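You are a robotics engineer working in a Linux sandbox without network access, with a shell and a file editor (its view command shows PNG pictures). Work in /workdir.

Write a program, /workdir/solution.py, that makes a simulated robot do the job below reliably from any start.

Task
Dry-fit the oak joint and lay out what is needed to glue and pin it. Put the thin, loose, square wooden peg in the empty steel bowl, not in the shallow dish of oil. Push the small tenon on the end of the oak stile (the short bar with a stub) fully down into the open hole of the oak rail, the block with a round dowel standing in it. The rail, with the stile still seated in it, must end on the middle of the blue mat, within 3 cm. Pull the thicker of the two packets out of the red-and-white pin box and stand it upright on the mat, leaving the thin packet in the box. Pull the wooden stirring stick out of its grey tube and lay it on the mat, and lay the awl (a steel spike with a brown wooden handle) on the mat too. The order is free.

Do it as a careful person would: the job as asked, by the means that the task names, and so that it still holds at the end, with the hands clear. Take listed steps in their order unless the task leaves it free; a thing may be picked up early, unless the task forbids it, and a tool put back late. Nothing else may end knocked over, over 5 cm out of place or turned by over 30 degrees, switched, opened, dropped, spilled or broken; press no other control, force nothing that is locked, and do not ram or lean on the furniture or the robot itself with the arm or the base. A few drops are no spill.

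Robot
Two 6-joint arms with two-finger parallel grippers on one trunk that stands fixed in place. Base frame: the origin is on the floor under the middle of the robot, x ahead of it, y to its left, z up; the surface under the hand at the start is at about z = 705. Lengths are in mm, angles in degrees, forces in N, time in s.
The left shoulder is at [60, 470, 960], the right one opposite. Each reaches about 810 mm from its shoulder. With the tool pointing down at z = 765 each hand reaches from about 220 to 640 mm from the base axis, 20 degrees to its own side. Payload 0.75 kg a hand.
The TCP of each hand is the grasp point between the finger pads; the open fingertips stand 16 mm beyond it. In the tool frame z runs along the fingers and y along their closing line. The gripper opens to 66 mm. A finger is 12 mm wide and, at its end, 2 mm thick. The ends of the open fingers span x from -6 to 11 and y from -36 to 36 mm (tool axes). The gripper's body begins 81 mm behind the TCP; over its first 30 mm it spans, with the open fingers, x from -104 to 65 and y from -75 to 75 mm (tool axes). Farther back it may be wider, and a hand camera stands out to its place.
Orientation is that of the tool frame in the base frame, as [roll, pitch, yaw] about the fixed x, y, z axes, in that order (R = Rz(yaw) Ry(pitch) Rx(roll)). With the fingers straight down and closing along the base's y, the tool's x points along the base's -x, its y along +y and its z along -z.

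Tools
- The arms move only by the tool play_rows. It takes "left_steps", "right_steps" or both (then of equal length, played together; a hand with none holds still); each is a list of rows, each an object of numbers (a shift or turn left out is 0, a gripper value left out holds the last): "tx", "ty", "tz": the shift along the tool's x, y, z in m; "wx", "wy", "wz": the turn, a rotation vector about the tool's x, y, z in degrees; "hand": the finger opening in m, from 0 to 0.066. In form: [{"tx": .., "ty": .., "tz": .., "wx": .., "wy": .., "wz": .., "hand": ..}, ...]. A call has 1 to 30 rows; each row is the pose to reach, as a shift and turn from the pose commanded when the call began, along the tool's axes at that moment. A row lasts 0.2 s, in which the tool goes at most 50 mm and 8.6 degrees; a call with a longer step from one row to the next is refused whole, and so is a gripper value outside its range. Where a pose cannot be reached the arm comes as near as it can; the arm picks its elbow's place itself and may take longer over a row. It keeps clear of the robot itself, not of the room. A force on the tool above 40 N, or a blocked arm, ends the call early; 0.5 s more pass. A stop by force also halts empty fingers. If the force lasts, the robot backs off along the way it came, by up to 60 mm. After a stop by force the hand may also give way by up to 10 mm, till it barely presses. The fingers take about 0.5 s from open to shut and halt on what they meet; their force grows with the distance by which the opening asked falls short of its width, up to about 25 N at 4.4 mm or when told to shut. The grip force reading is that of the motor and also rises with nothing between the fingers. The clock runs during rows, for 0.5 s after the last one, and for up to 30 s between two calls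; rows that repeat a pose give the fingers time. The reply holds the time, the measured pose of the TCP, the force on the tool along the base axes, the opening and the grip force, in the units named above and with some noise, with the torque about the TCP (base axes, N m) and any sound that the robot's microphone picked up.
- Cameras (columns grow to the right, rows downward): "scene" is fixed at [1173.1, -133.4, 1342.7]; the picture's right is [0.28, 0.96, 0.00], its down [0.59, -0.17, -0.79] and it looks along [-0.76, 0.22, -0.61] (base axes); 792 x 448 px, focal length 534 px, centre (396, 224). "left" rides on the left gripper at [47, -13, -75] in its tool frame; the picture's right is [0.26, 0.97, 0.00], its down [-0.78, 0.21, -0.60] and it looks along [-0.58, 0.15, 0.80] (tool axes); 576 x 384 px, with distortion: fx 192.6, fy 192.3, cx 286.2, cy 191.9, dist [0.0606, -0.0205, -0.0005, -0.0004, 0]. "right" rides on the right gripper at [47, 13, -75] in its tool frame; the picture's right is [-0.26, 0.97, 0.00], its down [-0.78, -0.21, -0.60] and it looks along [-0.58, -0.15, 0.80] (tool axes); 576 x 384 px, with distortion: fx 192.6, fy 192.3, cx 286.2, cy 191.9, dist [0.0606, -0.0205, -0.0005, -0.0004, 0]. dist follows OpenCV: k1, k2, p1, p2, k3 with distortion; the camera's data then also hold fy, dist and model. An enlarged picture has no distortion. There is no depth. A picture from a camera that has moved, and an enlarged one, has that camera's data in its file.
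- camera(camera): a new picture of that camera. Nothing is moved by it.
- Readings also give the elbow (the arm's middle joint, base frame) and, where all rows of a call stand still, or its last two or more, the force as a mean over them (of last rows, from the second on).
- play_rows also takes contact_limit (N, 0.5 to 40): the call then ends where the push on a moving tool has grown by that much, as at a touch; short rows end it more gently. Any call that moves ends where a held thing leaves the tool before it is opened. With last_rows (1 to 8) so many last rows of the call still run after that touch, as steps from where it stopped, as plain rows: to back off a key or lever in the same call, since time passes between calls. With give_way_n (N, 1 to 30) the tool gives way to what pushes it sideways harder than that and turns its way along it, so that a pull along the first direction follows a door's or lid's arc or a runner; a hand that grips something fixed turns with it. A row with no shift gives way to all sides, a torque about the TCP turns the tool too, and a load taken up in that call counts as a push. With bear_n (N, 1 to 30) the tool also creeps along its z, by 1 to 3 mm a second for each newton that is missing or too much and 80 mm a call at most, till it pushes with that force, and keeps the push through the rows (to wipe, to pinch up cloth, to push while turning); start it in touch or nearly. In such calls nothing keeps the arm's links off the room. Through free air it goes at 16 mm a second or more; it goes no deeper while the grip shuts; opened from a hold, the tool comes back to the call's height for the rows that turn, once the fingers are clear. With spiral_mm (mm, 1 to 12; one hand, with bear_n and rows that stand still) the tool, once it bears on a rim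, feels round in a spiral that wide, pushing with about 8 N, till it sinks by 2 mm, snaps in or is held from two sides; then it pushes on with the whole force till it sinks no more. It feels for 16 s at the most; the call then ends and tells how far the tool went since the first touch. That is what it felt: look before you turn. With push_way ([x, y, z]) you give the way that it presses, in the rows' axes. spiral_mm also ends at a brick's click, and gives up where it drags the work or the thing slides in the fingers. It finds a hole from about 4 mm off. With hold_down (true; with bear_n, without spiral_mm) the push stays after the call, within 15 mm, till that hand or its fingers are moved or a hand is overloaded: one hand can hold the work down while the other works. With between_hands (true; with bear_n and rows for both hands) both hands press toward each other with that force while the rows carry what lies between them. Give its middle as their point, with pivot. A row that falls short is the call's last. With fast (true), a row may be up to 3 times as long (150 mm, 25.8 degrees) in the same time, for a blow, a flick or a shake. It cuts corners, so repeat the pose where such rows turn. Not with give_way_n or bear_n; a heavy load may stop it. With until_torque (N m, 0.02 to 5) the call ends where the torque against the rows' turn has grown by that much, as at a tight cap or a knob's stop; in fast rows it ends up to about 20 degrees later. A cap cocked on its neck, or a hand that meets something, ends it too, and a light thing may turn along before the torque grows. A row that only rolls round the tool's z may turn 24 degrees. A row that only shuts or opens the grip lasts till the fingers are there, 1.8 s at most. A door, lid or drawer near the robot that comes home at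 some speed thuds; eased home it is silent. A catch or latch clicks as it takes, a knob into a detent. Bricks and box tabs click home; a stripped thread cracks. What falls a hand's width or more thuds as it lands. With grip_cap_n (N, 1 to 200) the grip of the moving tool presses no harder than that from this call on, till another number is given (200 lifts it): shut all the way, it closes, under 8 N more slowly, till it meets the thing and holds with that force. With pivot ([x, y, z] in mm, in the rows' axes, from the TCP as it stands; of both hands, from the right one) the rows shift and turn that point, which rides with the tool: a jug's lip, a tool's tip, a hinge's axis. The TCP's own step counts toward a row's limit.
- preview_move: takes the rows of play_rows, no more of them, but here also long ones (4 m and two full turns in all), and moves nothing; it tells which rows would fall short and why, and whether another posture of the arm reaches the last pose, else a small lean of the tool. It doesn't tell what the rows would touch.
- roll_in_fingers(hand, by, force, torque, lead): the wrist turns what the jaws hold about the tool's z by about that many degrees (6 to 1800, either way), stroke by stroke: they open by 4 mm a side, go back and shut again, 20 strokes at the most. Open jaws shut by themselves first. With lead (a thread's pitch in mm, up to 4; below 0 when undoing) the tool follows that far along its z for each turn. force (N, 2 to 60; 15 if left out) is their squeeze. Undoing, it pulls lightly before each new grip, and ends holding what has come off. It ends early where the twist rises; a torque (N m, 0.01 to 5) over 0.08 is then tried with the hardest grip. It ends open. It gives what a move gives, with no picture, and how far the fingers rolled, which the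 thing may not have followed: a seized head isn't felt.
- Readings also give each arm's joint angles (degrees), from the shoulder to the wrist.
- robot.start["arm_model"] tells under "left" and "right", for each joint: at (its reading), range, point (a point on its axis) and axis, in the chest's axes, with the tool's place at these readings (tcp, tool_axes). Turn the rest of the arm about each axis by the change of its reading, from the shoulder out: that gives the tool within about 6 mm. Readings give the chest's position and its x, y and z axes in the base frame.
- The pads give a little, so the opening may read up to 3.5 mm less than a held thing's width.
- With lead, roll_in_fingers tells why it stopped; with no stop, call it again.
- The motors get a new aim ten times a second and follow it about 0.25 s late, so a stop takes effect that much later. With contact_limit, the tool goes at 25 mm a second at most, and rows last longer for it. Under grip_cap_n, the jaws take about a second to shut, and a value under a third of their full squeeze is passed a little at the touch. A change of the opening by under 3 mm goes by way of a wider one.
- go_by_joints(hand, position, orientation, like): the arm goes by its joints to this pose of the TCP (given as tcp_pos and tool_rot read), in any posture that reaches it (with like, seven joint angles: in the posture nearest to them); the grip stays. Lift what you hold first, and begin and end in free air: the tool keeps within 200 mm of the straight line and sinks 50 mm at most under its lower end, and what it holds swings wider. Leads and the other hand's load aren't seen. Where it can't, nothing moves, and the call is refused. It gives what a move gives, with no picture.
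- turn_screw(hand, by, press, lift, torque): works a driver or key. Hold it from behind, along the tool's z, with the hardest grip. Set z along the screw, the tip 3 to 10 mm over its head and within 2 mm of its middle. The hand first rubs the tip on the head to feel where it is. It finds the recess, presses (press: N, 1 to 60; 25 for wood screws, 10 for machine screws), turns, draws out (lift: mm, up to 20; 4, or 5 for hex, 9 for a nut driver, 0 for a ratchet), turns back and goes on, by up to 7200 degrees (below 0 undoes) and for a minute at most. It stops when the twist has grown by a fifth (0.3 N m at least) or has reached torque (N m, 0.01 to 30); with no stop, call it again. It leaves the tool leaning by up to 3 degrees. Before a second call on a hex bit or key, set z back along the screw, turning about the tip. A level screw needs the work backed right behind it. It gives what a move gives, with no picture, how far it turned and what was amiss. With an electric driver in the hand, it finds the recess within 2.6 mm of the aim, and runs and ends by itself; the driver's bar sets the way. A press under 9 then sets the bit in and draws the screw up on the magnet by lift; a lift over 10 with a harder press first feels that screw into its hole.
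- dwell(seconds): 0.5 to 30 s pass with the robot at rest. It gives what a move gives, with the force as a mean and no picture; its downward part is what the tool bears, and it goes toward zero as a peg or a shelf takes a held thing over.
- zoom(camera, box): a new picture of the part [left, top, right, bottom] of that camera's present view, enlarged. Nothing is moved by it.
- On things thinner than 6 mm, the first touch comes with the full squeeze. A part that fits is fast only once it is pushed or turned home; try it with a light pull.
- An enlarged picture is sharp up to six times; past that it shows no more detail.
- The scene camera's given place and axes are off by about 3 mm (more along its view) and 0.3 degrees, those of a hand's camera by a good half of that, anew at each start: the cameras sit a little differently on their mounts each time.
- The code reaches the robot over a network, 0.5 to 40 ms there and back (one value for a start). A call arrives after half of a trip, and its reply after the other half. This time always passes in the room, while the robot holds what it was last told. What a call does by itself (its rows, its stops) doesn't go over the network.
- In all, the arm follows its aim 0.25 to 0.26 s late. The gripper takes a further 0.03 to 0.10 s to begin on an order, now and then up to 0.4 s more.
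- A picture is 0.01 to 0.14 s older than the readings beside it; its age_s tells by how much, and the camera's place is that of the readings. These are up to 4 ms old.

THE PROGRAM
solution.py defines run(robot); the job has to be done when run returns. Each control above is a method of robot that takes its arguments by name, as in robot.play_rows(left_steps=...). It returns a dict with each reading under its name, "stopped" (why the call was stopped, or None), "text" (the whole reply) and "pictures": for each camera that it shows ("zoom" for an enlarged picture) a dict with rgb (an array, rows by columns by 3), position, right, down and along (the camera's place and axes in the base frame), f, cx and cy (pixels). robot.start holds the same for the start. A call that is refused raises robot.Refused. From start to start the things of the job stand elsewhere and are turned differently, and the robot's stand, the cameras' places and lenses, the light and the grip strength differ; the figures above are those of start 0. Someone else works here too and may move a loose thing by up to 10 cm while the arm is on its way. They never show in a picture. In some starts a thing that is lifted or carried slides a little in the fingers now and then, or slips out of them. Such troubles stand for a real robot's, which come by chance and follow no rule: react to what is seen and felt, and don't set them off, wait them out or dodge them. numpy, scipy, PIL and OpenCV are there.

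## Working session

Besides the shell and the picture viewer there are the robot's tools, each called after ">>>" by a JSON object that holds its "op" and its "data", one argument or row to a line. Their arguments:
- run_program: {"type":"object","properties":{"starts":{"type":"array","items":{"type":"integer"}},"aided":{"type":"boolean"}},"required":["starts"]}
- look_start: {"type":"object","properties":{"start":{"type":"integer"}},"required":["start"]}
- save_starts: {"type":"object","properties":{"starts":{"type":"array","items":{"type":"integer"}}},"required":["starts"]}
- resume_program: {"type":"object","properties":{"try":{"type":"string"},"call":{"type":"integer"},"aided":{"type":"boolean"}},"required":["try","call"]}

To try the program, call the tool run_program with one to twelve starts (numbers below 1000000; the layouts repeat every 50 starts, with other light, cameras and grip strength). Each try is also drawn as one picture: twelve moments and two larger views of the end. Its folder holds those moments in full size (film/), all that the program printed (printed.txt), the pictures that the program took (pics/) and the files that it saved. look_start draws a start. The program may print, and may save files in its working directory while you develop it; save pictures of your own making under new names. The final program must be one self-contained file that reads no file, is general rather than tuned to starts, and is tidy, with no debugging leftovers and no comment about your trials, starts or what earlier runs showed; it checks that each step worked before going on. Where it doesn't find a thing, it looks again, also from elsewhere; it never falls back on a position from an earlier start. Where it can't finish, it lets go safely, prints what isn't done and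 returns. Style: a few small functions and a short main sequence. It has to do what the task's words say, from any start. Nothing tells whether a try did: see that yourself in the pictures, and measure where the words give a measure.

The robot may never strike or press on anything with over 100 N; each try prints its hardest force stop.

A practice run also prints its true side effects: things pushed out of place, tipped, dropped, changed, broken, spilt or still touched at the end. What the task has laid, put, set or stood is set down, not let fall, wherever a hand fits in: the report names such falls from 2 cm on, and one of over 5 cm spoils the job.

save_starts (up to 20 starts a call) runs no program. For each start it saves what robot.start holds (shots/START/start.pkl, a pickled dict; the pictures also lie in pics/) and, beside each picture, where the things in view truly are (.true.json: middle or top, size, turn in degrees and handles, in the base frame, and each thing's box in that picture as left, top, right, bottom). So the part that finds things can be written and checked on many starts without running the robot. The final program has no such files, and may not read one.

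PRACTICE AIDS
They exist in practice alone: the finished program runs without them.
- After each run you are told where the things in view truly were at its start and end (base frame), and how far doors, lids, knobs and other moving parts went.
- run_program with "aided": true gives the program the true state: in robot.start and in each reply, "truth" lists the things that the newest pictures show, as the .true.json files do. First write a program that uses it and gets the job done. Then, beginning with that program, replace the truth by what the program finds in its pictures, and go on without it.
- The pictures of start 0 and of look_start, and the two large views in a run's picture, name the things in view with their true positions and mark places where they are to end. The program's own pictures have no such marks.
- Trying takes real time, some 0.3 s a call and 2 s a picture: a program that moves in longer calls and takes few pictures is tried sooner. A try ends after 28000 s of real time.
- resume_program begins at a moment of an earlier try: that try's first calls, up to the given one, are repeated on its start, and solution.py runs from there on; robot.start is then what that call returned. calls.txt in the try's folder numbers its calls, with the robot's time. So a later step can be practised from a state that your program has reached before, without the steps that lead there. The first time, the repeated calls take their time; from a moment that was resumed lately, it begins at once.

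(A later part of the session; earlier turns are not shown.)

```bash
cd /workdir/dev; sed -i "s/^def print(\*a): .*/def print(*a):\n    _p('PRINT',*a)\n    if str(a[0]).startswith(('Not','calls','Trace')): _print(*a)/" hooks.py; cd ../runs; for s in 0 2 5; do echo == $s; grep "GRIP\|PLACE\|PECK\|PRINT" 012_start$s/dbg.txt | awk '{k=$3$4$5$6$7$8; if(k!=p) print; p=k}' | cut -c1-165; done
```

```text
== 0
[15 58s] GRIP peg right w 10 grace 0 [ 276.8 -133.5  766.5] lean 15 toward -177 x 4 q [  52.7   35.7   99.9   10.9   55.5 -141.8] site [-0.2  0.  16.3] 0.2s
[33 97s] PLACE peg True 1 [354.4  62.5 719. ] 60 hand [354.8  63.4 734. ] lean 15 toward 62 x -120 0.0s
[53 130s] GRIP rail right w 60 grace 0 [288.  -99.9 733.6] lean 15 toward 90 x -90 q [ 55.5  35.2 110.1  18.9  23.9 -55.3] site [3.5 0.  8.3] 0.6s
[67 154s] PLACE rail True 1 [ 579.3 -162.1  729. ] -0 hand [ 583.  -162.   739.8] lean 15 toward -1 x 180 0.1s
[83 181s] GRIP stile right w 40 grace 0 [ 310.8 -231.8  727.9] lean 23 toward -0 x -180 q [ 55.   28.8 131.7 -74.9  19.  122. ] site [-11.   0.   8.] 0.1s
[87 188s] PRINT the stile has moved
[88 194s] GRIP stile right w 40 grace 0 [ 328.1 -236.7  727. ] lean 15 toward 1 x -179 q [ 48.2  29.1 127.4 -43.2  16.9  83.3] site [-35.8   0.    7.3] 0.1s
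[106 214s] PLACE stile True 1 [ 540.3 -161.1  781.8] 138 hand [ 534.  -161.3  819.2] lean 76 toward -0 x -0 0.0s
[134 254s] PECK False
[179 302s] PECK True
[189 314s] GRIP packet left w 44 grace 0 [553.6 112.3 802.4] lean 38 toward 0 x 179 q [ 43.6  47.1  74.9 -43.6  37.6  74.6] site [24.  -0.  50.4] 0.9s
[205 350s] PLACE packet True 1 [539.6 -61.9 752. ] 135 hand [522.3 -45.1 801.5] lean 37 toward -44 x 135 0.1s
[224 381s] GRIP stick left w 16 grace 2.5 [436.9 244.8 891.6] lean 36 toward -36 x -26 q [ 28.9   7.1 124.2  17.3  13.4 166.2] site [-83.4  -0.  -14.1] 1.0s
[232 400s] PRINT the hand no longer fits at the stick
[232 400s] PRINT no arm can take the stick
[232 400s] GRIP awl left w 37 grace 0 [694.2 302.9 735.3] lean 29 toward -27 x 97 q [ 12.6  62.8  53.9  11.   36.1 -73.3] site [-46.1  -5.   12. ] 2.5s
[246 434s] PLACE awl False 1 [350.  -90.  720.1] -30 hand [311.4 -65.8 735.5] lean 20 toward -52 x 152 0.7s
[264 467s] GRIP awl right w 37 grace 0 [322.4 -75.7 726.6] lean 8 toward -94 x 151 q [59.  49.3 79.7 -7.2 58.5 88.5] site [-31.5   0.6   4.3] 0.8s
[283 503s] PLACE awl True 3 [ 560.1 -281.5  724.1] -0 hand [ 528.6 -281.6  728.4] lean 8 toward 63 x 178 1.0s
[305 541s] PRINT no arm can take the stick
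[317 541s] PRINT Not done: stick
[317 541s] PRINT calls 317 sim 540.7 cpu 293
== 2
[15 60s] GRIP peg left w 10 grace 0 [315.1 -49.  765.4] lean 7 toward 4 x -176 q [ 68.1  59.4  50.9 -10.3  66.4  76.2] site [-2.   0.  15.3] 0.2s
[28 89s] PLACE peg True 1 [456.5  95.  719. ] 135 hand [458.   93.4 731.8] lean 8 toward -47 x 135 0.0s
[44 118s] GRIP rail right w 60 grace 0 [325.2 -20.1 734.8] lean 30 toward 91 x -90 q [ 51.5  43.   97.6  52.9  23.6 -82.7] site [2.7 0.  9.4] 0.6s
[60 151s] PLACE rail True 1 [ 630.2 -156.6  729. ] 45 hand [ 632.5 -154.1  737.3] lean 30 toward 45 x -134 0.1s
[78 178s] GRIP stile right w 40 grace 0 [ 359.8 -227.   728. ] lean 30 toward 0 x -180 q [ 49.3  32.1 127.7 -87.2  22.9 134.9] site [-12.2   0.    8.4] 0.1s
[96 204s] PLACE stile True 1 [ 604.2 -185.6  781.7] 167 hand [ 598.7 -191.8  796.5] lean 61 toward 46 x 46 0.0s
[121 242s] PECK False
[150 276s] PECK True
[160 289s] GRIP packet left w 44 grace 0 [600.7 117.4 802.1] lean 45 toward 1 x -180 q [ 42.8  53.3  67.4 -56.6  34.7  82.7] site [-26.4   0.   50.1] 0.7s
[179 332s] PLACE packet True 1 [590.5 -56.7 752. ] -45 hand [570.  -35.1 798.8] lean 50 toward -46 x 137 0.2s
[199 381s] GRIP stick left w 16 grace 0 [470.7 243.  845.3] lean 51 toward 1 x 2 q [  43.1   22.9  121.9 -103.6   30.8  -44.1] site [-35.4  -0.  -17.4] 0.8s
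[219 420s] PLACE stick False 1 [350. -60. 708.] -90 hand [349.8 -26.5 727.9] lean 30 toward -90 x 90 0.3s
[242 458s] GRIP stick right w 16 grace 0 [ 352.1 -114.5  723.3] lean 7 toward 90 x -90 q [ 47.3  41.3  97.6  10.4  36.4 -48.8] site [53.   0.  15.3] 0.3s
[259 492s] PLACE stick True 1 [ 632.2 -246.6  712. ] -150 hand [ 587.4 -272.9  728.1] lean 8 toward 32 x -150 0.1s
[276 521s] GRIP awl left w 37 grace 0 [729.9 353.3 732.8] lean 42 toward -19 x 161 q [  9.   64.2  58.1  21.3  17.3 -29.1] site [-32.1  -0.   10.4] 2.5s
[295 555s] PLACE awl False 1 [410.  -30.  720.1] 150 hand [437.4 -46.1 729.7] lean 41 toward -30 x 150 0.7s
[311 589s] GRIP awl right w 37 grace 0 [441.9 -51.1 728.6] lean 27 toward -17 x 145 q [ 55.5  57.2  66.6 -31.7  53.3 109.4] site [-36.8   0.8   5.9] 0.8s
[329 628s] PLACE awl True 1 [ 652.4 -286.9  724.1] -165 hand [ 687.9 -277.9  731.5] lean 29 toward 29 x -168 0.3s
[353 672s] GRIP packet right w 44 grace 0 [588.  -30.5 802.5] lean 30 toward 46 x -134 q [ 37.6  63.7  38.9   7.1  48.3 -10.1] site [32.3  0.  50.4] 1.3s
[368 716s] PRINT the right arm was stopped: stopped in row 4 (right hand): the force on the tool passed its limit at 40 N (the readings are from after the stop); the
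[378 739s] GRIP packet right w 44 grace 2.5 [588.3 -30.9 802.5] lean 30 toward 46 x -134 q [37.5 63.5 39.2  7.1 48.  -9.8] site [32.3  0.  50.4] 2.3s
[391 779s] PRINT the right arm was stopped: stopped in row 2 (right hand): the force on the tool passed its limit at 40 N (the readings are from after the stop); the
[401 804s] PRINT no arm can take the awl
[406 832s] PRINT calls 406 sim 832.3 cpu 448
== 5
[15 58s] GRIP peg right w 10 grace 0 [ 378.  -166.3  767.6] lean 30 toward 4 x -176 q [ 52.1  29.1 117.2 -56.3  25.1 101.9] site [-4.6 -0.  17.4] 0.4s
[33 94s] PLACE peg True 1 [427.4  85.7 719. ] -120 hand [429.   88.5 733.2] lean 29 toward 60 x -120 0.0s
[52 126s] GRIP rail right w 60 grace 0 [ 384.3 -135.8  732.7] lean 8 toward 91 x -90 q [ 42.1  39.9  97.   13.1  37.5 -54.6] site [3.9 0.  7.3] 0.6s
[68 151s] PLACE rail True 1 [ 579.9 -207.2  729. ] 45 hand [ 582.2 -204.8  735.1] lean 7 toward 46 x -135 0.1s
[86 179s] GRIP stile right w 40 grace 0 [ 308.6 -278.   727.7] lean 23 toward -0 x -180 q [ 46.6  25.4 141.3 -92.2  15.4 141.1] site [-11.   0.   8.] 0.1s
[105 206s] PLACE stile True 1 [ 553.1 -236.1  781.5] 88 hand [ 544.8 -228.2  791.6] lean 67 toward -44 x -45 0.0s
[129 244s] PECK False
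[146 263s] PECK True
[156 275s] GRIP packet left w 44 grace 0 [542.5  64.9 802.2] lean 45 toward 1 x -180 q [ 48.5  52.4  68.2 -52.   41.8  84.5] site [-32.4   0.   50.1] 0.8s
[175 312s] PLACE packet True 1 [ 538.2 -108.9  752. ] -45 hand [514.3 -85.4 801.3] lean 45 toward -45 x 135 0.2s
[190 340s] PRINT the left arm was stopped: stopped in row 1 (left hand): the force on the tool passed its limit at 40 N (the readings are from after the stop); the c
[191 341s] PLACE packet True 1 [ 528.5 -108.4  752. ] -60 hand [511.8 -79.9 801.2] lean 45 toward -60 x 120 0.2s
[193 343s] PRINT the left arm was stopped: stopped in row 3 (left hand): the force on the tool passed its limit at 40 N (the readings are from after the stop); the c
[194 345s] PLACE packet True 1 [ 528.5 -108.4  752. ] -60 hand [511.8 -79.9 801.2] lean 45 toward -60 x 120 0.2s
[210 367s] GRIP stick left w 16 grace 0 [420.2 191.3 845.1] lean 51 toward 3 x 3 q [ 53.2  23.3 119.7 -82.8  40.6 -53. ] site [-35.4  -0.  -17.4] 0.9s
[228 400s] PLACE stick False 1 [320. -90. 708.] -90 hand [319.9 -55.2 726.5] lean 29 toward -89 x 89 0.4s
[246 430s] GRIP stick right w 16 grace 0 [ 318.8 -142.9  721.9] lean 0 toward 28 x -90 q [ 50.   37.6 104.8   4.6  36.5 -39.9] site [51.  0. 14.] 0.3s
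[264 462s] PRINT the right arm was stopped: stopped in row 1 (right hand): the force on the tool passed its limit at 40 N (the readings are from after the stop); the
[265 464s] GRIP stick right w 16 grace 0 [ 318.8 -143.2  721.8] lean 0 toward 29 x -90 q [ 50.   37.6 104.9   4.5  36.3 -40. ] site [51.  0. 14.] 0.3s
[279 482s] PLACE stick True 1 [ 578.7 -298.7  712. ] -150 hand [ 534.9 -323.8  726.5] lean 1 toward 42 x -150 0.1s
[298 511s] GRIP awl left w 37 grace 0 [635.6 255.8 730.8] lean 19 toward -13 x -138 q [20.3 58.6 59.9 -1.  42.5 61.7] site [-37.9  -2.1   8. ] 2.6s
[318 546s] PLACE awl False 1 [350.  -60.  720.1] 180 hand [388.3 -57.4 732.9] lean 19 toward -52 x -178 0.9s
[338 580s] GRIP awl right w 37 grace 0 [387.3 -58.9 727.1] lean 12 toward 0 x -180 q [53.4 48.8 80.1 -8.6 44.1 61.8] site [-38.5   0.    4.3] 0.8s
[355 616s] PRINT the awl has slipped out of the fingers
[363 624s] GRIP awl right w 37 grace 0 [395.6 -71.3 727. ] lean 14 toward 36 x -178 q [49.7 45.1 88.4 -2.  32.3 52.2] site [-38.5   0.6   4.3] 0.8s
[380 658s] PLACE awl True 1 [ 598.4 -339.2  724.1] -165 hand [ 636.3 -329.8  731. ] lean 14 toward 49 x -166 0.4s
[405 701s] PRINT calls 405 sim 700.6 cpu 332
```

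```bash
cd /workdir/runs; awk '{n=substr($1,2)+0} n>=83 && n<=180' 012_start0/dbg.txt | sed -E 's/ (mat|bowl|box|thin|tube|packe|awl|stick|peg) ?:[0-9.\/]+(\[[^]]*\])?//g' | grep -v "nudge" | cut -c1-200; awk '{n=substr($1,2)+0} n>=83 && n<=180' 012_start0/dbg.txt | grep nudge | awk 'NR%4==1' | cut -c1-150
```

```text
[83 181s] look 82 scene f1585 1.9s rail:0.82/1.00[-0.  -2.1  0.2]
[83 181s] look 83 right f182 1.9s rail:0.84/0.87[-0.  -2.1  0.2]
[83 181s] GRIP stile right w 40 grace 0 [ 310.8 -231.8  727.9] lean 23 toward -0 x -180 q [ 55.   28.8 131.7 -74.9  19.  122. ] site [-11.   0.   8.] 0.1s
[84 188s]     travel right miss [0.2 0.4 1.5] [ 0.1 -0.2  0.1] at [ 289.9 -231.3  780.2] lead [ 0.3  0.4  0.1 -0.5 -0.2  0.7] F [1.9, 1.9, 6.7] 
[87 188s] look 85 right f193 2.4s rail:0.70/0.60[ 0.1 -2.2  0.2] stile:0.15/1.00[-45.    2.1  -0.1]
[87 188s] look 86 scene f3069 2.4s stile:0.17/1.00[-50.    3.1  -0.1]
[87 188s] look 87 right f351 2.4s stile:0.15/1.00[-56.    3.1  -0.1]
[87 188s]   track stile 0.65/3.00 [ 364.  -236.   719.8] [-14.   -1.   -0.2]  0.4s
[87 188s] PRINT the stile has moved
[88 194s]     slide right miss [-0.6 -0.   0.1] [ 0.1 -0.4  0.1] at [ 273.5 -230.3  817.2] lead [ 0.3 -1.9  0.2 -0.8  0.3  1. ] F [7.5, 8.5, -10.4] 
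[88 194s] GRIP stile right w 40 grace 0 [ 328.1 -236.7  727. ] lean 15 toward 1 x -179 q [ 48.2  29.1 127.4 -43.2  16.9  83.3] site [-35.8   0.    7.3] 0.1s
[89 196s]     travel right miss [1.5 1.1 1. ] [0.3 0.2 0.1] at [ 315.3 -235.7  781.1] lead [-0.1  0.2 -0.7  0.2 -0.1  0.1] F [-6.9, -7.6, 5.5] 
[92 196s] look 90 right f193 2.4s rail:0.72/0.47[ 0.2 -2.2  0.3] stile:0.28/1.00[-25.1  -0.2  -0.2]
[92 196s] look 91 scene f2939 2.4s stile:0.33/1.00[-25.1  -0.2  -0.2]
[92 196s] look 92 right f368 2.4s stile:0.30/1.00[-25.1  -0.2  -0.2]
[92 196s]   track stile 0.69/3.00 [ 388.3 -238.3  720. ] [-0.7 -2.3 -0. ]  0.4s
[93 202s]     slide right miss [ 1.3 -0.9 -0.3] [ 0.4  0.  -0.4] at [ 346.5 -240.1  753.9] lead [ 0.2  0.2 -1.1 -0.2  0.3  0. ] F [-7.2, -6.3, 6.7] 
[95 202s] look 94 scene f2840 1.8s rail:0.79/0.29[ 0.2 -2.2  0.2] stile:0.80/1.00[-0.7 -2.3 -0. ]
[95 202s] look 95 right f325 1.8s stile:0.69/1.00[-0.7 -2.3 -0. ]
[99 208s]     settle right miss [0.8 1.5 1.2] [ 0.4  0.1 -0.2] at [ 346.  -237.7  755.4] lead [ 0.4 -0.2 -0.8 -0.7  0.1  0.7] F [-6.7, -6.1, 2.5] 
[100 210s]     slide right miss [ 1.7 -0.1  0.6] [ 0.1 -0.  -0.3] at [ 354.2 -239.2  727.7] lead [ 0.1  0.1 -0.7 -1.  -0.3  1. ] F [-7.5, -5.7, 7.9] 
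[102 211s]     settle right miss [-0.2 -0.2 -0.8] [-0.1  0.   0.3] at [ 352.3 -239.3  726.4] lead [ 0.2 -0.9  0.2  0.5  0.2 -0.3] F [4.3, 2.8, -2.8] 
[103 213s]     fingers 0 -> 39.1
[104 214s]     slide right miss [-0.5  1.2  0.7] [ 0.1 -0.3  0.3] at [ 350.8 -238.3  777.1] lead [ 0.1 -2.3  0.3 -0.9 -0.1  1.1] F [6.4, 6.1, -11.5] 
[106 214s] look 105 scene f2816 1.9s stile:0.79/0.82[-0.2 -2.6  0.1]
[106 214s] look 106 right f289 1.9s stile:0.63/0.86[-0.2 -1.6  0.1]
[106 214s] PLACE stile True 1 [ 540.3 -161.1  781.8] 138 hand [ 534.  -161.3  819.2] lean 76 toward -0 x -0 0.0s
[108 227s]     travel right miss [ 0.6  0.9 -1.6] [ 0.   0.5 -0.3] at [ 534.7 -160.4  872.6] lead [ 0.2 -0.2 -0.4 -0.9  0.8  0.6] F [-7.2, -7.4, 6.1] 0.6s
[110 227s] look 109 scene f2176 2.0s rail:0.86/0.31[ 0.  -2.3  0.2] stile:0.69/0.93[-0.1 -1.9  0.4]
[110 227s] look 110 right f288 2.0s stile:0.59/0.86[-1.1 -1.9  0.4]
[113 227s] look 111 right f193 2.7s stile:0.62/0.81[-0.6 -1.8  1. ]
[113 227s] look 112 scene f1596 2.7s rail:0.79/0.98[-0.  -2.3  0.2] stile:0.70/0.61[-0.6 -1.8  1. ]
[113 227s] look 113 right f352 2.7s stile:0.62/0.81[-0.6 -1.8  1. ]
[114 235s]     slide right miss [ 1.5 -0.4 -1.2] [0.  0.  0.1] at [ 535.8 -161.9  864.9] lead [ 0.  -0.4 -0.6  0.3  0.5 -0.3] F [-7.0, -7.9, 6.4] 
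[116 235s] look 115 scene f1212 1.7s rail:0.79/0.95[-0.1 -2.4  0.2] stile:0.77/0.92[-0.4 -2.1 -0.1]
[116 235s] look 116 right f190 1.7s stile:0.61/0.81[-0.4 -2.1  0.9]
[119 239s] look 118 scene f1252 1.8s rail:0.81/0.93[-0.2 -2.3  0.2] stile:0.71/0.92[-0.1 -1.5  0.9]
[119 239s] look 119 right f192 1.8s stile:0.58/0.81[-0.1 -1.5  0.9]
[134 254s] PECK False
[135 255s]     slide right miss [-0.9 -0.5 -1.6] [ 0.1  0.3 -0.1] at [ 533.3 -162.   864.6] lead [ 0.1 -2.8  0.  -0.  -0.1 -0.2] F [9.2, 10.2, -12.9] 
[137 255s] look 136 scene f1212 1.7s rail:0.78/0.95[-0.1 -2.3  0.2] stile:0.75/0.92[ 0.1 -1.7  0.7]
[137 255s] look 137 right f204 1.7s stile:0.61/0.81[ 0.1 -1.7  0.7]
[140 259s] look 139 scene f1263 1.9s rail:0.77/0.91[-0.1 -2.3  0.3] stile:0.70/0.92[ 0.1 -2.1  0.3]
[140 259s] look 140 right f189 1.9s stile:0.60/0.80[ 0.1 -2.1  0.3]
[152 272s] PECK False
[153 273s]     slide right miss [-0.9 -1.6 -1.9] [ 0.2  0.3 -0.2] at [ 533.3 -163.1  864. ] lead [ 0.1 -2.8 -0.   0.2 -0.2 -0.3] F [8.7, 10.8, -12.8] 
[155 273s] look 154 scene f1212 1.8s rail:0.79/0.96[-0.2 -1.5  0.3] stile:0.76/0.92[-0.1 -2.1  0.6]
[155 273s] look 155 right f204 1.8s stile:0.60/0.81[-0.1 -2.1  0.6]
[158 277s] look 157 scene f1263 1.8s rail:0.80/0.92[-0.2 -1.6  0.3] stile:0.69/0.92[-0.7 -1.7  0.1]
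[158 277s] look 158 right f188 1.8s stile:0.58/0.80[-0.7 -1.7  0.1]
[170 290s] PECK False
[171 291s]     slide right miss [-1.2 -0.6 -2.6] [ 0.2  0.4 -0.3] at [ 532.9 -162.5  863. ] lead [ 0.1 -3.   0.1  0.1 -0.3 -0.4] F [9.6, 10.0, -12.7] 
[173 291s] look 172 scene f1216 1.9s rail:0.79/0.96[-0.2 -1.6  0.3] stile:0.76/0.92[-0.2 -2.2 -0. ]
[173 291s] look 173 right f202 1.9s stile:0.60/0.82[-0.2 -2.2 -0. ]
[176 295s] look 175 scene f1263 2.0s rail:0.80/0.91[-0.2 -1.6  0.3] stile:0.69/0.93[-0.4 -2.5  0.9]
[176 295s] look 176 right f186 2.0s stile:0.58/0.80[-0.4 -2.5  0.9]
[179 302s] PECK True
[180 304s]     slide right miss [1.8 1.  3.5] [-0.1 -0.1  0.2] at [ 536.  -161.1  819.8] lead [ 0.3  0.3 -0.6 -0.1  0.5  0.7] F [-7.0, -10.1, 12.8] 
[120 242s]       nudge [-0.06, 0.0, 0.0] way [-3.8 -4.9 -9.1] cross [-1.6 -2.5] lead [0.12, -0.27, -0.46] F [-7.0, -8.5, 6.1]
[124 245s]       nudge [-0.02, 0.0, 0.12] way [-5.3 -5.2 -9.7] cross [-2.9 -2.7] lead [0.05, -0.38, 0.04] F [2.7, 3.1, 4.3]
[128 248s]       nudge [0.03, 0.0, 0.12] way [-3.3 -2.9 -7.4] cross [-1.4 -0.9] lead [0.18, -0.43, 0.07] F [4.3, 1.0, 3.3]
[132 251s]       nudge [-0.02, 0.0, 0.05] way [-1.2 -1.7 -4.8] cross [-0.  -0.4] lead [0.11, -0.56, -0.02] F [1.4, 1.4, 5.1]
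[142 263s]       nudge [0.07, 0.0, 0.12] way [-3.9 -3.1 -7.3] cross [-2.1 -1.1] lead [0.09, -0.51, -0.42] F [-2.6, -5.9, 5.4]
[146 266s]       nudge [0.05, 0.0, 0.12] way [-2.5 -3.2 -6.6] cross [-0.9 -1.5] lead [0.16, -0.51, -0.05] F [2.7, 3.0, 2.6]
[150 269s]       nudge [-0.02, 0.0, 0.07] way [-0.8 -1.7 -4.4] cross [ 0.3 -0.5] lead [0.0, -0.57, -0.0] F [2.4, 3.8, 1.9]
[160 281s]       nudge [0.1, 0.0, 0.12] way [-3.3 -0.9 -6.6] cross [-1.7  0.8] lead [0.18, -0.32, -0.74] F [-7.4, -7.0, 6.8]
[164 284s]       nudge [-0.02, 0.0, 0.12] way [-2.7 -2.7 -6.6] cross [-1.1 -0.9] lead [0.13, -0.43, -0.21] F [0.0, 0.4, 3.8]
[168 287s]       nudge [0.0, 0.0, 0.09] way [-1.6 -1.  -4.8] cross [-0.4  0.3] lead [0.08, -0.47, 0.07] F [2.8, 1.8, 3.1]
[178 301s]       nudge [0.0, 0.94, 0.0] way [-2.3 -1.3 -1.2] cross [-2. -1.] lead [-0.1, -0.22, -0.49] F [-5.3, -5.5, 5.5]
```

```bash
cd /workdir/runs; for s in 0 2 5 18; do echo == $s; grep -B3 "PECK" 012_start$s/dbg.txt | grep "nudge\|PECK" | sed 's/      nudge//; s/lead.*F/F/' | cut -c1-150 | head -16; done; for r in 010_start0 011_start0 011_start5; do echo == $r;  grep -B3 "PECK" $r/dbg.txt | grep "nudge\|PECK" | sed 's/      nudge//; s/lead.*F/F/' | cut -c1-150; done
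```

```text
== 0
[132 251s]  [-0.02, 0.0, 0.05] way [-1.2 -1.7 -4.8] cross [-0.  -0.4] F [1.4, 1.4, 5.1]
[133 252s]  [0.0, 0.7, 0.0] way [ 0.  -0.2 -1.8] cross [0.5 0.3] F [-0.8, -2.4, 6.5]
[134 254s]  [-0.0, 1.17, -0.62] way [-1.9 -0.4 -1.2] cross [-1.6 -0.1] F [-4.1, -6.0, 12.9]
[134 254s] PECK False
[150 269s]  [-0.02, 0.0, 0.07] way [-0.8 -1.7 -4.4] cross [ 0.3 -0.5] F [2.4, 3.8, 1.9]
[151 271s]  [0.0, 0.67, 0.0] way [ 0.1 -0.6 -1.6] cross [ 0.5 -0.1] F [-3.1, -3.3, 6.9]
[152 272s]  [-0.0, 1.17, -0.63] way [-1.5 -0.8 -1.4] cross [-1.2 -0.4] F [-6.7, -6.7, 14.7]
[152 272s] PECK False
[168 287s]  [0.0, 0.0, 0.09] way [-1.6 -1.  -4.8] cross [-0.4  0.3] F [2.8, 1.8, 3.1]
[169 289s]  [0.0, 0.71, 0.0] way [-0.7 -0.4 -2. ] cross [-0.2  0.2] F [1.6, -0.4, 7.5]
[170 290s]  [-0.0, 1.17, -0.63] way [-2.4 -0.2 -1.3] cross [-2.1  0.1] F [-6.6, -7.9, 13.2]
[170 290s] PECK False
[177 299s]  [-0.06, 0.0, -0.12] way [-2.6 -2.8 -7.1] cross [-0.9 -0.8] F [-6.8, -6.7, 5.9]
[178 301s]  [0.0, 0.94, 0.0] way [-2.3 -1.3 -1.2] cross [-2. -1.] F [-5.3, -5.5, 5.5]
[179 302s]  [-0.0, 1.17, -0.62] way [-2.3 -0.4  7.9] cross [-4.4 -2.7] F [-10.1, -9.6, 7.4]
[179 302s] PECK True
== 2
[119 239s]  [-0.11, 0.0, -0.12] way [-1.4 -0.9 -5.4] cross [ 0.3 -0.3] F [-3.9, -0.8, 2.7]
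[120 241s]  [0.0, 0.69, 0.0] way [-0.1 -0.8 -1.6] cross [ 0.4 -0.7] F [-1.9, -2.3, 4.7]
[121 242s]  [-0.0, 1.09, -0.57] way [-1.1 -1.9  0.4] cross [-1.3 -2. ] F [-13.2, -5.1, 9.7]
[121 242s] PECK False
[132 255s]  [0.03, 0.0, -0.12] way [-1.5 -0.9 -6.7] cross [ 0.6 -0.1] F [-12.9, -4.4, 5.4]
[133 256s]  [0.0, 0.82, 0.0] way [-0.7 -0.8 -0. ] cross [-0.7 -0.8] F [-9.8, -3.7, 6.8]
[134 258s]  [-0.0, 1.09, -0.57] way [-2.5 -2.3  0.5] cross [-2.7 -2.4] F [-12.6, -6.1, 11.6]
[134 258s] PECK False
[148 273s]  [-0.12, 0.0, 0.01] way [-2.  -0.5 -6.6] cross [0.1 0.3] F [0.0, 2.1, 3.8]
[149 274s]  [0.0, 0.81, 0.0] way [-0.2  1.1  0.4] cross [-0.3  1.1] F [0.4, 1.2, 3.8]
[150 276s]  [-0.0, 1.09, -0.57] way [2.1 1.6 9.1] cross [-1.   0.5] F [-10.9, -2.9, 6.7]
[150 276s] PECK True
== 5
[127 241s]  [-0.03, -0.0, 0.12] way [-0.5 -1.2 -0.6] cross [-0.3 -1. ] F [5.6, 5.1, 0.2]
[128 243s]  [0.0, 0.29, 0.0] way [-0.2 -0.7 -0.4] cross [-0.1 -0.6] F [-7.2, -6.6, 3.6]
[129 244s]  [-0.0, 1.25, -0.78] way [0.7 0.6 5.5] cross [-1.  -1.1] F [-11.3, -10.7, 6.1]
[129 244s] PECK False
[144 260s]  [0.02, 0.0, 0.12] way [-0.7 -0.9 -1.6] cross [-0.2 -0.4] F [1.7, 2.0, 1.6]
[145 261s]  [0.0, 0.41, 0.0] way [-0.1 -0.  -0.1] cross [-0.1 -0. ] F [-3.5, -2.9, 3.7]
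[146 263s]  [-0.0, 1.25, -0.77] way [0.5 0.6 6.9] cross [-1.6 -1.5] F [-6.4, -5.7, 4.7]
[146 263s] PECK True
== 18
[235 383s]  [0.05, 0.0, -0.12] way [ -8.2  -4.3 -36.4] cross [-1.   0.8] F [-4.2, -6.8, 13.3]
[236 384s]  [0.0, 3.11, 0.0] way [-10.6  -5.5 -35. ] cross [-3.6 -0.5] F [-1.7, -3.1, 23.7]
[237 386s]  [0.0, 0.99, -0.58] way [-12.1  -6.6 -33.9] cross [-5.3 -1.7] F [-11.3, -14.2, 26.8]
[237 386s] PECK False
[273 420s]  [-0.03, 0.0, -0.12] way [ -2.4  -4.  -23.2] cross [ 2.4 -0.3] F [-5.3, -2.9, 3.3]
[274 422s]  [0.0, 1.97, 0.0] way [ -1.4  -2.9 -14.1] cross [ 1.6 -0.6] F [-15.6, -10.9, 12.3]
[275 423s]  [0.0, 1.03, -0.66] way [ -4.1  -3.3 -13.8] cross [-1.1 -1. ] F [-19.9, -14.2, 12.6]
[275 423s] PECK False
[287 436s]  [-0.03, 0.0, 0.0] way [ -2.9  -2.1 -14.2] cross [0.2 0.2] F [-19.9, -10.5, 8.1]
[288 438s]  [0.0, 1.27, 0.0] way [ -5.1  -2.2 -13.7] cross [-2.1 -0. ] F [-21.9, -12.5, 13.1]
[289 440s]  [0.0, 1.07, -0.74] way [ -7.5  -3.  -13.6] cross [-4.5 -0.9] F [-18.4, -9.9, 16.4]
[289 440s] PECK False
[310 460s]  [0.04, 0.0, 0.06] way [ -3.9  -2.9 -14.4] cross [-0.8 -0.6] F [-12.7, -11.1, 6.9]
[311 462s]  [0.0, 1.27, 0.0] way [ -4.3  -2.8 -13.8] cross [-1.3 -0.6] F [-12.7, -9.1, 12.0]
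[312 463s]  [0.0, 1.12, -0.84] way [ -6.7  -3.5 -13.6] cross [-3.8 -1.4] F [-13.6, -10.2, 13.4]
[312 463s] PECK False
== 010_start0
[122 255s]  [-0.01, 0.0, 0.09] way [-1.7 -0.7 -3.8] cross [-0.3 -0.3] F [-0.7, 0.2, 3.2]
[123 257s]  [0.0, 0.61, 0.0] way [ 0.9 -0.2  0.3] cross [ 0.8 -0.2] F [-14.4, -3.8, 9.2]
[124 258s]  [0.0, 1.2, -0.71] way [2.2 0.6 7. ] cross [-0.6 -0.1] F [-11.0, -2.8, 7.3]
[124 258s] PECK True
== 011_start0
[127 245s]  [0.03, 0.0, 0.1] way [-1.4 -0.1 -2.5] cross [-0.4  0.1] F [3.8, 1.2, 1.2]
[128 246s]  [0.0, 0.47, 0.0] way [-0.1 -0.1  0.1] cross [-0.1 -0.1] F [-6.2, -2.2, 5.5]
[129 248s]  [0.0, 1.2, -0.72] way [0.9 0.2 6.3] cross [-1.5 -0.4] F [-8.0, -2.9, 7.4]
[129 248s] PECK True
== 011_start5
[115 236s]  [0.04, 0.0, 0.03] way [-1.  -0.3 -2.1] cross [-0.4  0.3] F [-3.2, -3.7, 4.2]
[116 238s]  [0.0, 0.45, 0.0] way [-1.2 -0.8 -0.8] cross [-1.  -0.6] F [0.8, 1.7, 3.3]
[117 240s]  [-0.0, 1.25, -0.77] way [0.3 0.1 8.9] cross [-2.4 -2.7] F [-11.5, -12.3, 4.8]
[117 240s] PECK True
```

```bash
cd /workdir/runs; awk '{n=substr($1,2)+0} n>=40 && n<=240' 012_start18/dbg.txt | sed -E 's/ (mat|bowl|box|thin|tube|packe|awl|stick|peg) ?:[0-9.\/]+(\[[^]]*\])?//g; s/ lead \[[^]]*\]//' | grep -v "nudge\|settle" | cut -c1-180 | head -120
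```

```text
[41 108s] look 40 scene f2815 2.5s rail:0.83/0.20[ 1.6 -5.4  0.1]
[41 108s] look 41 left f392 2.5s
[41 108s]   track peg 0.58/0.89 [453.6 164.7 733.1] [ 2.6 -5.3  2.1] inhand [-10.    0.3  14.5   0.3 165.2  -1.3] 0.2s
[46 117s]     slide left miss [ 1.2 -0.9  1.1] [-0.2 -0.  -0.2] at [444.6 163.8 733.6] F [-10.1, 7.5, 7.1] 
[47 118s]     fingers 26 -> 25.9
[48 120s]     slide left miss [ 0.9 -0.3  1.2] [-0.3 -0.   0.2] at [432.7 164.1 788.1] F [11.9, -11.7, -9.8] 
[49 121s]     fingers 66 -> 65.8
[51 121s] look 50 scene f2828 2.2s rail:0.83/0.21[ 1.6 -5.4  0.1]
[51 121s] look 51 left f396 2.2s
[51 121s] GRIP rail right w 60 grace 0 [370.6 -19.1 740.5] lean 30 toward 90 x -90 q [ 49.7  46.   89.6  42.3  26.7 -74.6] site [10.8 -0.  15.4] 0.6s
[52 130s]     travel left miss [-0.4  0.2 -0.8] [0.2 0.2 0.1] at [ 299.6  470.2 1039.2] F [13.9, -0.7, 3.8] 
[54 137s]     travel right miss [-0.9  0.4  0.1] [ 0.2 -0.3  0.1] at [369.6 -46.2 788.2] F [3.5, 3.6, 4.6] 
[57 137s] look 55 right f193 3.7s rail:0.77/0.92[ 1.6 -5.2  0.1]
[57 137s] look 56 scene f2133 3.7s rail:0.84/0.69[ 1.6 -5.2  0.1] stile:0.88/0.31[ 1.9 -5.7 -0.1]
[57 137s] look 57 right f254 3.7s rail:0.76/0.93[ 1.6 -5.2  0.1]
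[58 143s]     slide right miss [-0.6 -0.4 -1.3] [-0.1 -0.4  0.2] at [369.9 -33.3 763.4] F [-10.3, -12.5, 6.6] 
[60 143s] look 59 scene f2133 2.1s rail:0.83/0.60[ 1.7 -5.1  0.1] stile:0.88/0.32[ 2.  -5.6 -0.1]
[60 143s] look 60 right f182 2.1s rail:0.76/0.91[ 1.7 -5.1  0.1]
[65 151s]     slide right miss [ 0.4  0.4 -0.3] [-0.1 -0.1  0. ] at [371.1 -18.5 740.2] F [-9.4, -12.6, 7.9] 
[66 153s]     fingers 0 -> 59.8
[67 154s]     slide right miss [-1.7 -1.7 -4.1] [ 0.3 -0.6 -0. ] at [370.1 -18.9 786.4] F [13.1, 14.7, -13.3] 
[69 154s] look 68 scene f2030 2.0s rail:0.79/0.58[ 1.8 -5.  -0.1] stile:0.87/0.18[ 2.  -5.6 -0.1]
[69 154s] look 69 right f182 2.0s rail:0.79/0.73[ 1.8 -5.  -0.1]
[69 154s] PLACE rail True 1 [ 632.5 -116.   729. ] -165 hand [ 622.  -118.4  744.1] lean 30 toward 14 x -165 0.1s
[71 164s]     travel right miss [-1.  -2.4 -5. ] [-0.3 -0.4  0. ] at [ 621.1 -120.8  794.1] F [4.6, 4.0, 1.4] 
[73 164s] look 72 scene f1436 2.1s rail:0.39/0.56[ 0.3 -5.6  1.3] stile:0.77/0.85[ 0.8 -5.4 -0.1]
[73 164s] look 73 right f182 2.1s rail:0.77/0.72[ 0.3 -5.6  1.3]
[76 164s] look 74 right f193 2.8s rail:0.75/0.71[ 0.8 -5.1  1. ]
[76 164s] look 75 scene f1045 2.8s rail:0.80/0.55[ 0.8 -5.1  1. ] stile:0.81/0.84[ 0.6 -5.3 -0.1]
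[76 164s] look 76 right f182 2.8s rail:0.76/0.72[ 0.8 -5.1  1. ]
[77 172s]     slide right miss [-2.2 -2.  -5.3] [-0.2 -0.6  0. ] at [ 618.9 -120.6  752.7] F [-23.8, -17.8, 4.2] 
[79 172s] look 78 scene f1498 2.0s rail:0.75/0.55[ 0.4 -5.4  1. ] stile:0.66/0.58[ 0.6 -5.2 -0.1]
[79 172s] look 79 right f182 2.0s rail:0.76/0.73[ 0.4 -5.4  1. ]
[84 180s]     slide right miss [0.3 0.7 1.5] [ 0.  0. -0.] at [ 621.4 -117.9  744.6] F [-23.8, -16.9, 9.1] 
[85 181s]     fingers 66 -> 66.0
[86 183s]     slide right miss [1.3 0.6 2.4] [ 0.2  0.4 -0.1] at [ 597.5 -123.6  795. ] F [23.0, 16.1, -7.2] 
[87 184s]     fingers 66 -> 66.0
[89 184s] look 88 scene f1511 1.9s rail:0.70/0.90[ 0.8 -5.2  0.2] stile:0.66/0.56[ 0.5 -5.2 -0.1]
[89 184s] look 89 right f182 1.9s rail:0.71/0.89[ 0.8 -5.2  0.2]
[89 184s] GRIP stile right w 40 grace 0 [ 359.1 -185.1  728.3] lean 38 toward -0 x 180 q [ 59.5  36.6 121.9 -92.5  30.1 146.3] site [-13.4   0.    8.4] 0.1s
[90 191s]     travel right miss [-1.4 -0.6  0.3] [ 0.  -0.2 -0.1] at [ 324.2 -185.6  772.2] F [2.6, 4.1, 5.6] 
[93 191s] look 91 right f193 2.5s rail:0.23/0.53[ 0.5 -5.4  0.2] stile:0.48/1.00[ 0.3 -5.3 -0.2]
[93 191s] look 92 scene f2639 2.5s stile:0.77/1.00[ 0.3 -5.3 -0.2]
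[93 191s] look 93 right f377 2.5s stile:0.62/1.00[ 0.3 -5.3 -0.2]
[94 196s]     slide right miss [-1.4  0.3 -1.5] [-0.1 -0.3 -0. ] at [ 340.4 -184.9  748.9] F [-6.1, -8.6, 8.9] 
[96 196s] look 95 scene f2639 1.7s stile:0.76/1.00[ 0.3 -5.3 -0.2]
[96 196s] look 96 right f347 1.7s stile:0.59/1.00[ 0.3 -5.3 -0.2]
[101 204s]     slide right miss [ 0.   1.4 -1.9] [-0.1 -0.5 -0.1] at [ 358.9 -183.9  726.3] F [-6.2, -8.6, 8.5] 
[104 207s]     fingers 0 -> 39.3
[105 209s]     slide right miss [-0.9  0.7  1.5] [ 0.1 -0.1 -0.4] at [ 357.4 -187.   778.5] F [8.1, 10.3, -12.7] 
[107 209s] look 106 scene f2557 1.6s stile:0.74/0.71[-0.8 -5.3  0.2]
[107 209s] look 107 right f260 1.6s stile:0.50/0.77[-0.8 -5.3  0.2]
[107 209s] PLACE stile True 1 [ 669.3 -105.2  781.6] 180 hand [ 662.8 -107.3  795.9] lean 53 toward 15 x 14 0.0s
[110 222s]     travel right miss [ 1.3 -0.2  8.6] [-0.3 -0.5  0. ] at [ 664.1 -107.4  859.5] F [2.5, 4.7, 9.1] 0.6s
[112 222s] look 111 scene f2249 1.9s rail:0.79/0.60[ 0.5 -6.4  0.2] stile:0.27/0.89[-3.6 -7.8 -0.4]
[112 222s] look 112 right f248 1.9s stile:0.26/0.77[-3.6 -7.8 -0.4]
[112 222s]   track stile 0.55/1.72 [ 673.6 -103.8  846. ] [ 0.6 -5.8 -0. ] inhand [-13.5   0.5  12.    0.1 144.6  -0.6] 0.3s
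[115 222s] look 113 right f193 2.7s stile:0.51/0.81[ 0.1 -5.6 -0.1]
[115 222s] look 114 scene f1517 2.7s rail:0.83/0.70[ 0.6 -6.2  0.2] stile:0.60/0.90[ 0.1 -5.6 -0.1]
[115 222s] look 115 right f287 2.7s stile:0.39/0.62[ 0.1 -5.6 -0.1]
[116 231s]     slide right miss [ 5.9  4.2 16.8] [-0.8 -1.8  0.2] at [ 664.1 -104.5  859.2] F [11.9, 8.8, 12.3] 
[118 231s] look 117 scene f1220 1.8s rail:0.74/0.69[ 0.7 -6.2  0.2] stile:0.55/0.90[ 0.2 -5.2 -0.3]
[118 231s] look 118 right f182 1.8s stile:0.52/0.77[ 0.2 -6.2 -0.3]
[118 231s]   track stile 0.56/1.67 [ 674.2 -103.2  845.7] [ 0.2 -6.2 -0.3] inhand [-12.8   0.5  12.1   0.5 146.1  -0.2] 0.2s
[121 236s] look 120 scene f1220 1.9s rail:0.74/0.67[ 0.6 -6.   0.2] stile:0.37/0.91[ 2.1 -5.  -0.9]
[121 236s] look 121 right f182 1.9s rail:0.52/0.18[ 0.6 -6.   0.2] stile:0.46/0.78[ 2.1 -5.  -0.9]
[121 236s]   track stile 0.55/1.71 [ 678.1 -101.   845.1] [ 2.1 -5.  -0.9] inhand [-11.2   0.5  14.    0.9 150.3  -0.1] 0.2s
[149 262s] PRINT the right arm was stopped: stopped in row 4 (right hand): the force on the tool passed its limit at 40 N (the readings are from after the stop); the commanded pose
[150 264s]     slide right miss [-1.4 -1.3 -3.6] [ 0.2  0.6 -0. ] at [ 662.1 -104.2  875.6] F [1.1, -0.4, -8.6] 
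[150 264s] PLACE stile True 1 [ 669.4 -104.8  781.6] 160 hand [ 656.1 -108.8  792.9] lean 60 toward 15 x 13 0.0s
[151 266s]     travel right miss [-1.5  0.2 -2.7] [-0.1  0.4 -0.1] at [ 654.5 -108.6  845.2] F [2.8, 1.1, 3.1] 
[153 266s] look 152 scene f2290 1.9s rail:0.78/0.61[ 0.4 -5.6  0.2] stile:0.38/0.92[ -0.   -6.  -18.6]
[153 266s] look 153 right f256 1.9s stile:0.29/0.81[ -0.   -6.  -18.6]
[153 266s]   track stile 0.33/1.74 [ 666.  -107.   833.4] [ -0.   -6.  -18.6] inhand [-11.    0.5  13.6   1.  150.9   0.2] 0.2s
[156 266s] look 154 right f193 2.6s stile:0.30/0.79[  0.4  -6.2 -18.8]
[156 266s] look 155 scene f1508 2.6s rail:0.75/0.69[ 0.2 -5.6  0.3] stile:0.35/0.92[  0.4  -6.2 -18.8]
[156 266s] look 156 right f270 2.6s stile:0.30/0.56[  0.4  -6.2 -18.8]
[156 266s]   track stile 0.52/1.97 [ 665.8 -107.   850.6] [ 0.8 -6.   0.6] inhand [  8.5   0.3  13.5   0.4 152.    1.5] 0.4s
[156 266s] PRINT the hand no longer fits at the stile
[157 276s]     slide right miss [0.8 3.4 3.1] [-0.1 -0.3 -0.1] at [ 653.3 -107.6  885.8] F [11.9, 8.9, -11.6] 
[157 276s] PLACE stile False 1 [ 440. -300.  720.] 90 hand [ 439.7 -291.5  733.5] lean 28 toward 92 x -91 0.1s
[159 283s]     travel right miss [-1.5 -1.2 -0.7] [0.  0.1 0.1] at [ 438.2 -292.8  787.9] F [4.1, 2.1, 4.7] 
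[161 283s] look 160 scene f2484 1.8s stile:0.64/0.60[-2.7 -4.5 -0.2]
[161 283s] look 161 right f182 1.8s stile:0.57/0.63[-2.7 -4.5 -0.2]
[164 283s] look 162 right f193 2.7s stile:0.53/0.60[-2.8 -5.2 -0.1]
[164 283s] look 163 scene f2484 2.7s stile:0.75/0.61[-2.8 -5.2 -0.1]
[164 283s] look 164 right f182 2.7s stile:0.57/0.64[-2.8 -5.2 -0.1]
[165 292s]     slide right miss [-0.9 -0.4 -2.5] [ 0.1 -0.5 -0.1] at [ 438.6 -291.8  744.9] F [-11.9, -3.8, 7.2] 
[167 292s] look 166 scene f2574 1.9s stile:0.74/0.58[-2.9 -4.5 -0.3]
[167 292s] look 167 right f182 1.9s stile:0.56/0.63[-2.9 -4.5 -0.3]
[170 298s]     slide right miss [-0.7 -0.3  0.6] [ 0.   0.1 -0.5] at [ 438.7 -291.6  732.9] F [-14.0, -3.9, 10.7] 
[171 300s]     fingers 56 -> 56.0
[172 302s]     slide right miss [ 0.6 -0.3  2.6] [-0.1 -0.1  0.6] at [ 440.1 -317.8  783.9] F [15.3, 3.4, -10.2] 
[173 303s]     fingers 66 -> 65.8
[175 303s] look 174 scene f2607 2.0s stile:0.82/0.88[-1.5 -4.8 -0.2]
[175 303s] look 175 right f380 2.0s stile:0.61/0.89[-1.5 -4.8 -0.2]
[175 303s] GRIP stile right w 40 grace 0 [ 438.3 -333.5  723.3] lean 38 toward 90 x 90 q [  3.5  41.1 111.5  58.9  42.7  44.2] site [-32.7   0.    3.5] 0.1s
[178 317s]     travel right miss [ 2.5 -2.  -1.7] [ 0.1  0.3 -0.3] at [ 440.6 -369.1  765.2] F [5.0, -0.2, 4.6] 0.6s
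[181 317s] look 179 right f193 2.6s stile:0.59/0.95[-1.8 -4.5 -0.3]
[181 317s] look 180 scene f2607 2.6s stile:0.89/0.98[-1.8 -4.5 -0.3]
[181 317s] look 181 right f376 2.6s stile:0.73/0.99[-1.8 -4.5 -0.3]
[182 322s]     slide right miss [-2.6  0.2 -2.2] [-0.1  0.4 -0.3] at [ 435.3 -350.1  743.2] F [5.9, -1.4, 4.2] 
[184 322s] look 183 scene f2607 1.8s stile:0.88/0.87[-1.8 -4.6 -0.3]
[184 322s] look 184 right f316 1.8s stile:0.76/0.93[-1.8 -4.6 -0.3]
[187 329s]     slide right miss [ 0.9 -1.2 -1. ] [0.3 0.3 0.2] at [ 438.9 -334.6  722.1] F [-11.6, -2.3, 8.1] 
[189 331s]     fingers 0 -> 39.2
[190 332s]     slide right miss [1.  0.1 1.6] [0.3 0.2 0.2] at [ 439.4 -331.7  774.6] F [13.0, 0.6, -11.7] 
[192 332s] look 191 scene f2484 1.9s stile:0.68/0.75[-1.8 -5.  -0.5]
[192 332s] look 192 right f246 1.9s stile:0.72/0.81[-1.8 -5.  -0.5]
[192 332s] PLACE stile True 1 [ 667.6 -103.9  781.7] 155 hand [ 666.7 -104.1  815.6] lean 52 toward 15 x -166 0.0s
[194 343s]     travel right miss [ 0.9 -0.2  9.6] [0.3 0.8 0.3] at [ 667.6 -104.4  880.2] F [3.5, 3.3, 9.3] 
[196 343s] look 195 scene f2246 2.1s rail:0.89/0.57[-0.2 -5.   0.3] stile:0.55/0.87[-0.5 -5.   0.2]
[196 343s] look 196 right f228 2.1s stile:0.70/0.73[-0.5 -5.   0.2]
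[199 343s] look 197 right f193 2.8s stile:0.67/0.67[-0.  -5.4  0. ]
[199 343s] look 198 scene f1508 2.8s rail:0.83/0.68[-0.2 -4.9  0.3] stile:0.63/0.86[-0.  -5.4  0. ]
[199 343s] look 199 right f182 2.8s stile:0.69/0.77[-0.  -5.4  0. ]
[200 351s]     slide right miss [ 4.5  1.6 16.1] [0.6 1.5 0.2] at [ 670.8 -102.3  878.4] F [0.4, -0.5, 13.7] 
[202 351s] look 201 scene f1220 2.0s rail:0.80/0.66[-0.1 -5.7  0.3] stile:0.50/0.86[-0.1 -5.3 -0.3]
[202 351s] look 202 right f182 2.0s stile:0.71/0.74[-0.1 -5.3 -0.3]
[205 356s] look 204 scene f1220 2.0s rail:0.80/0.63[-0.1 -5.5  0.3] stile:0.35/0.87[ 1.8 -4.  -3.4]
```

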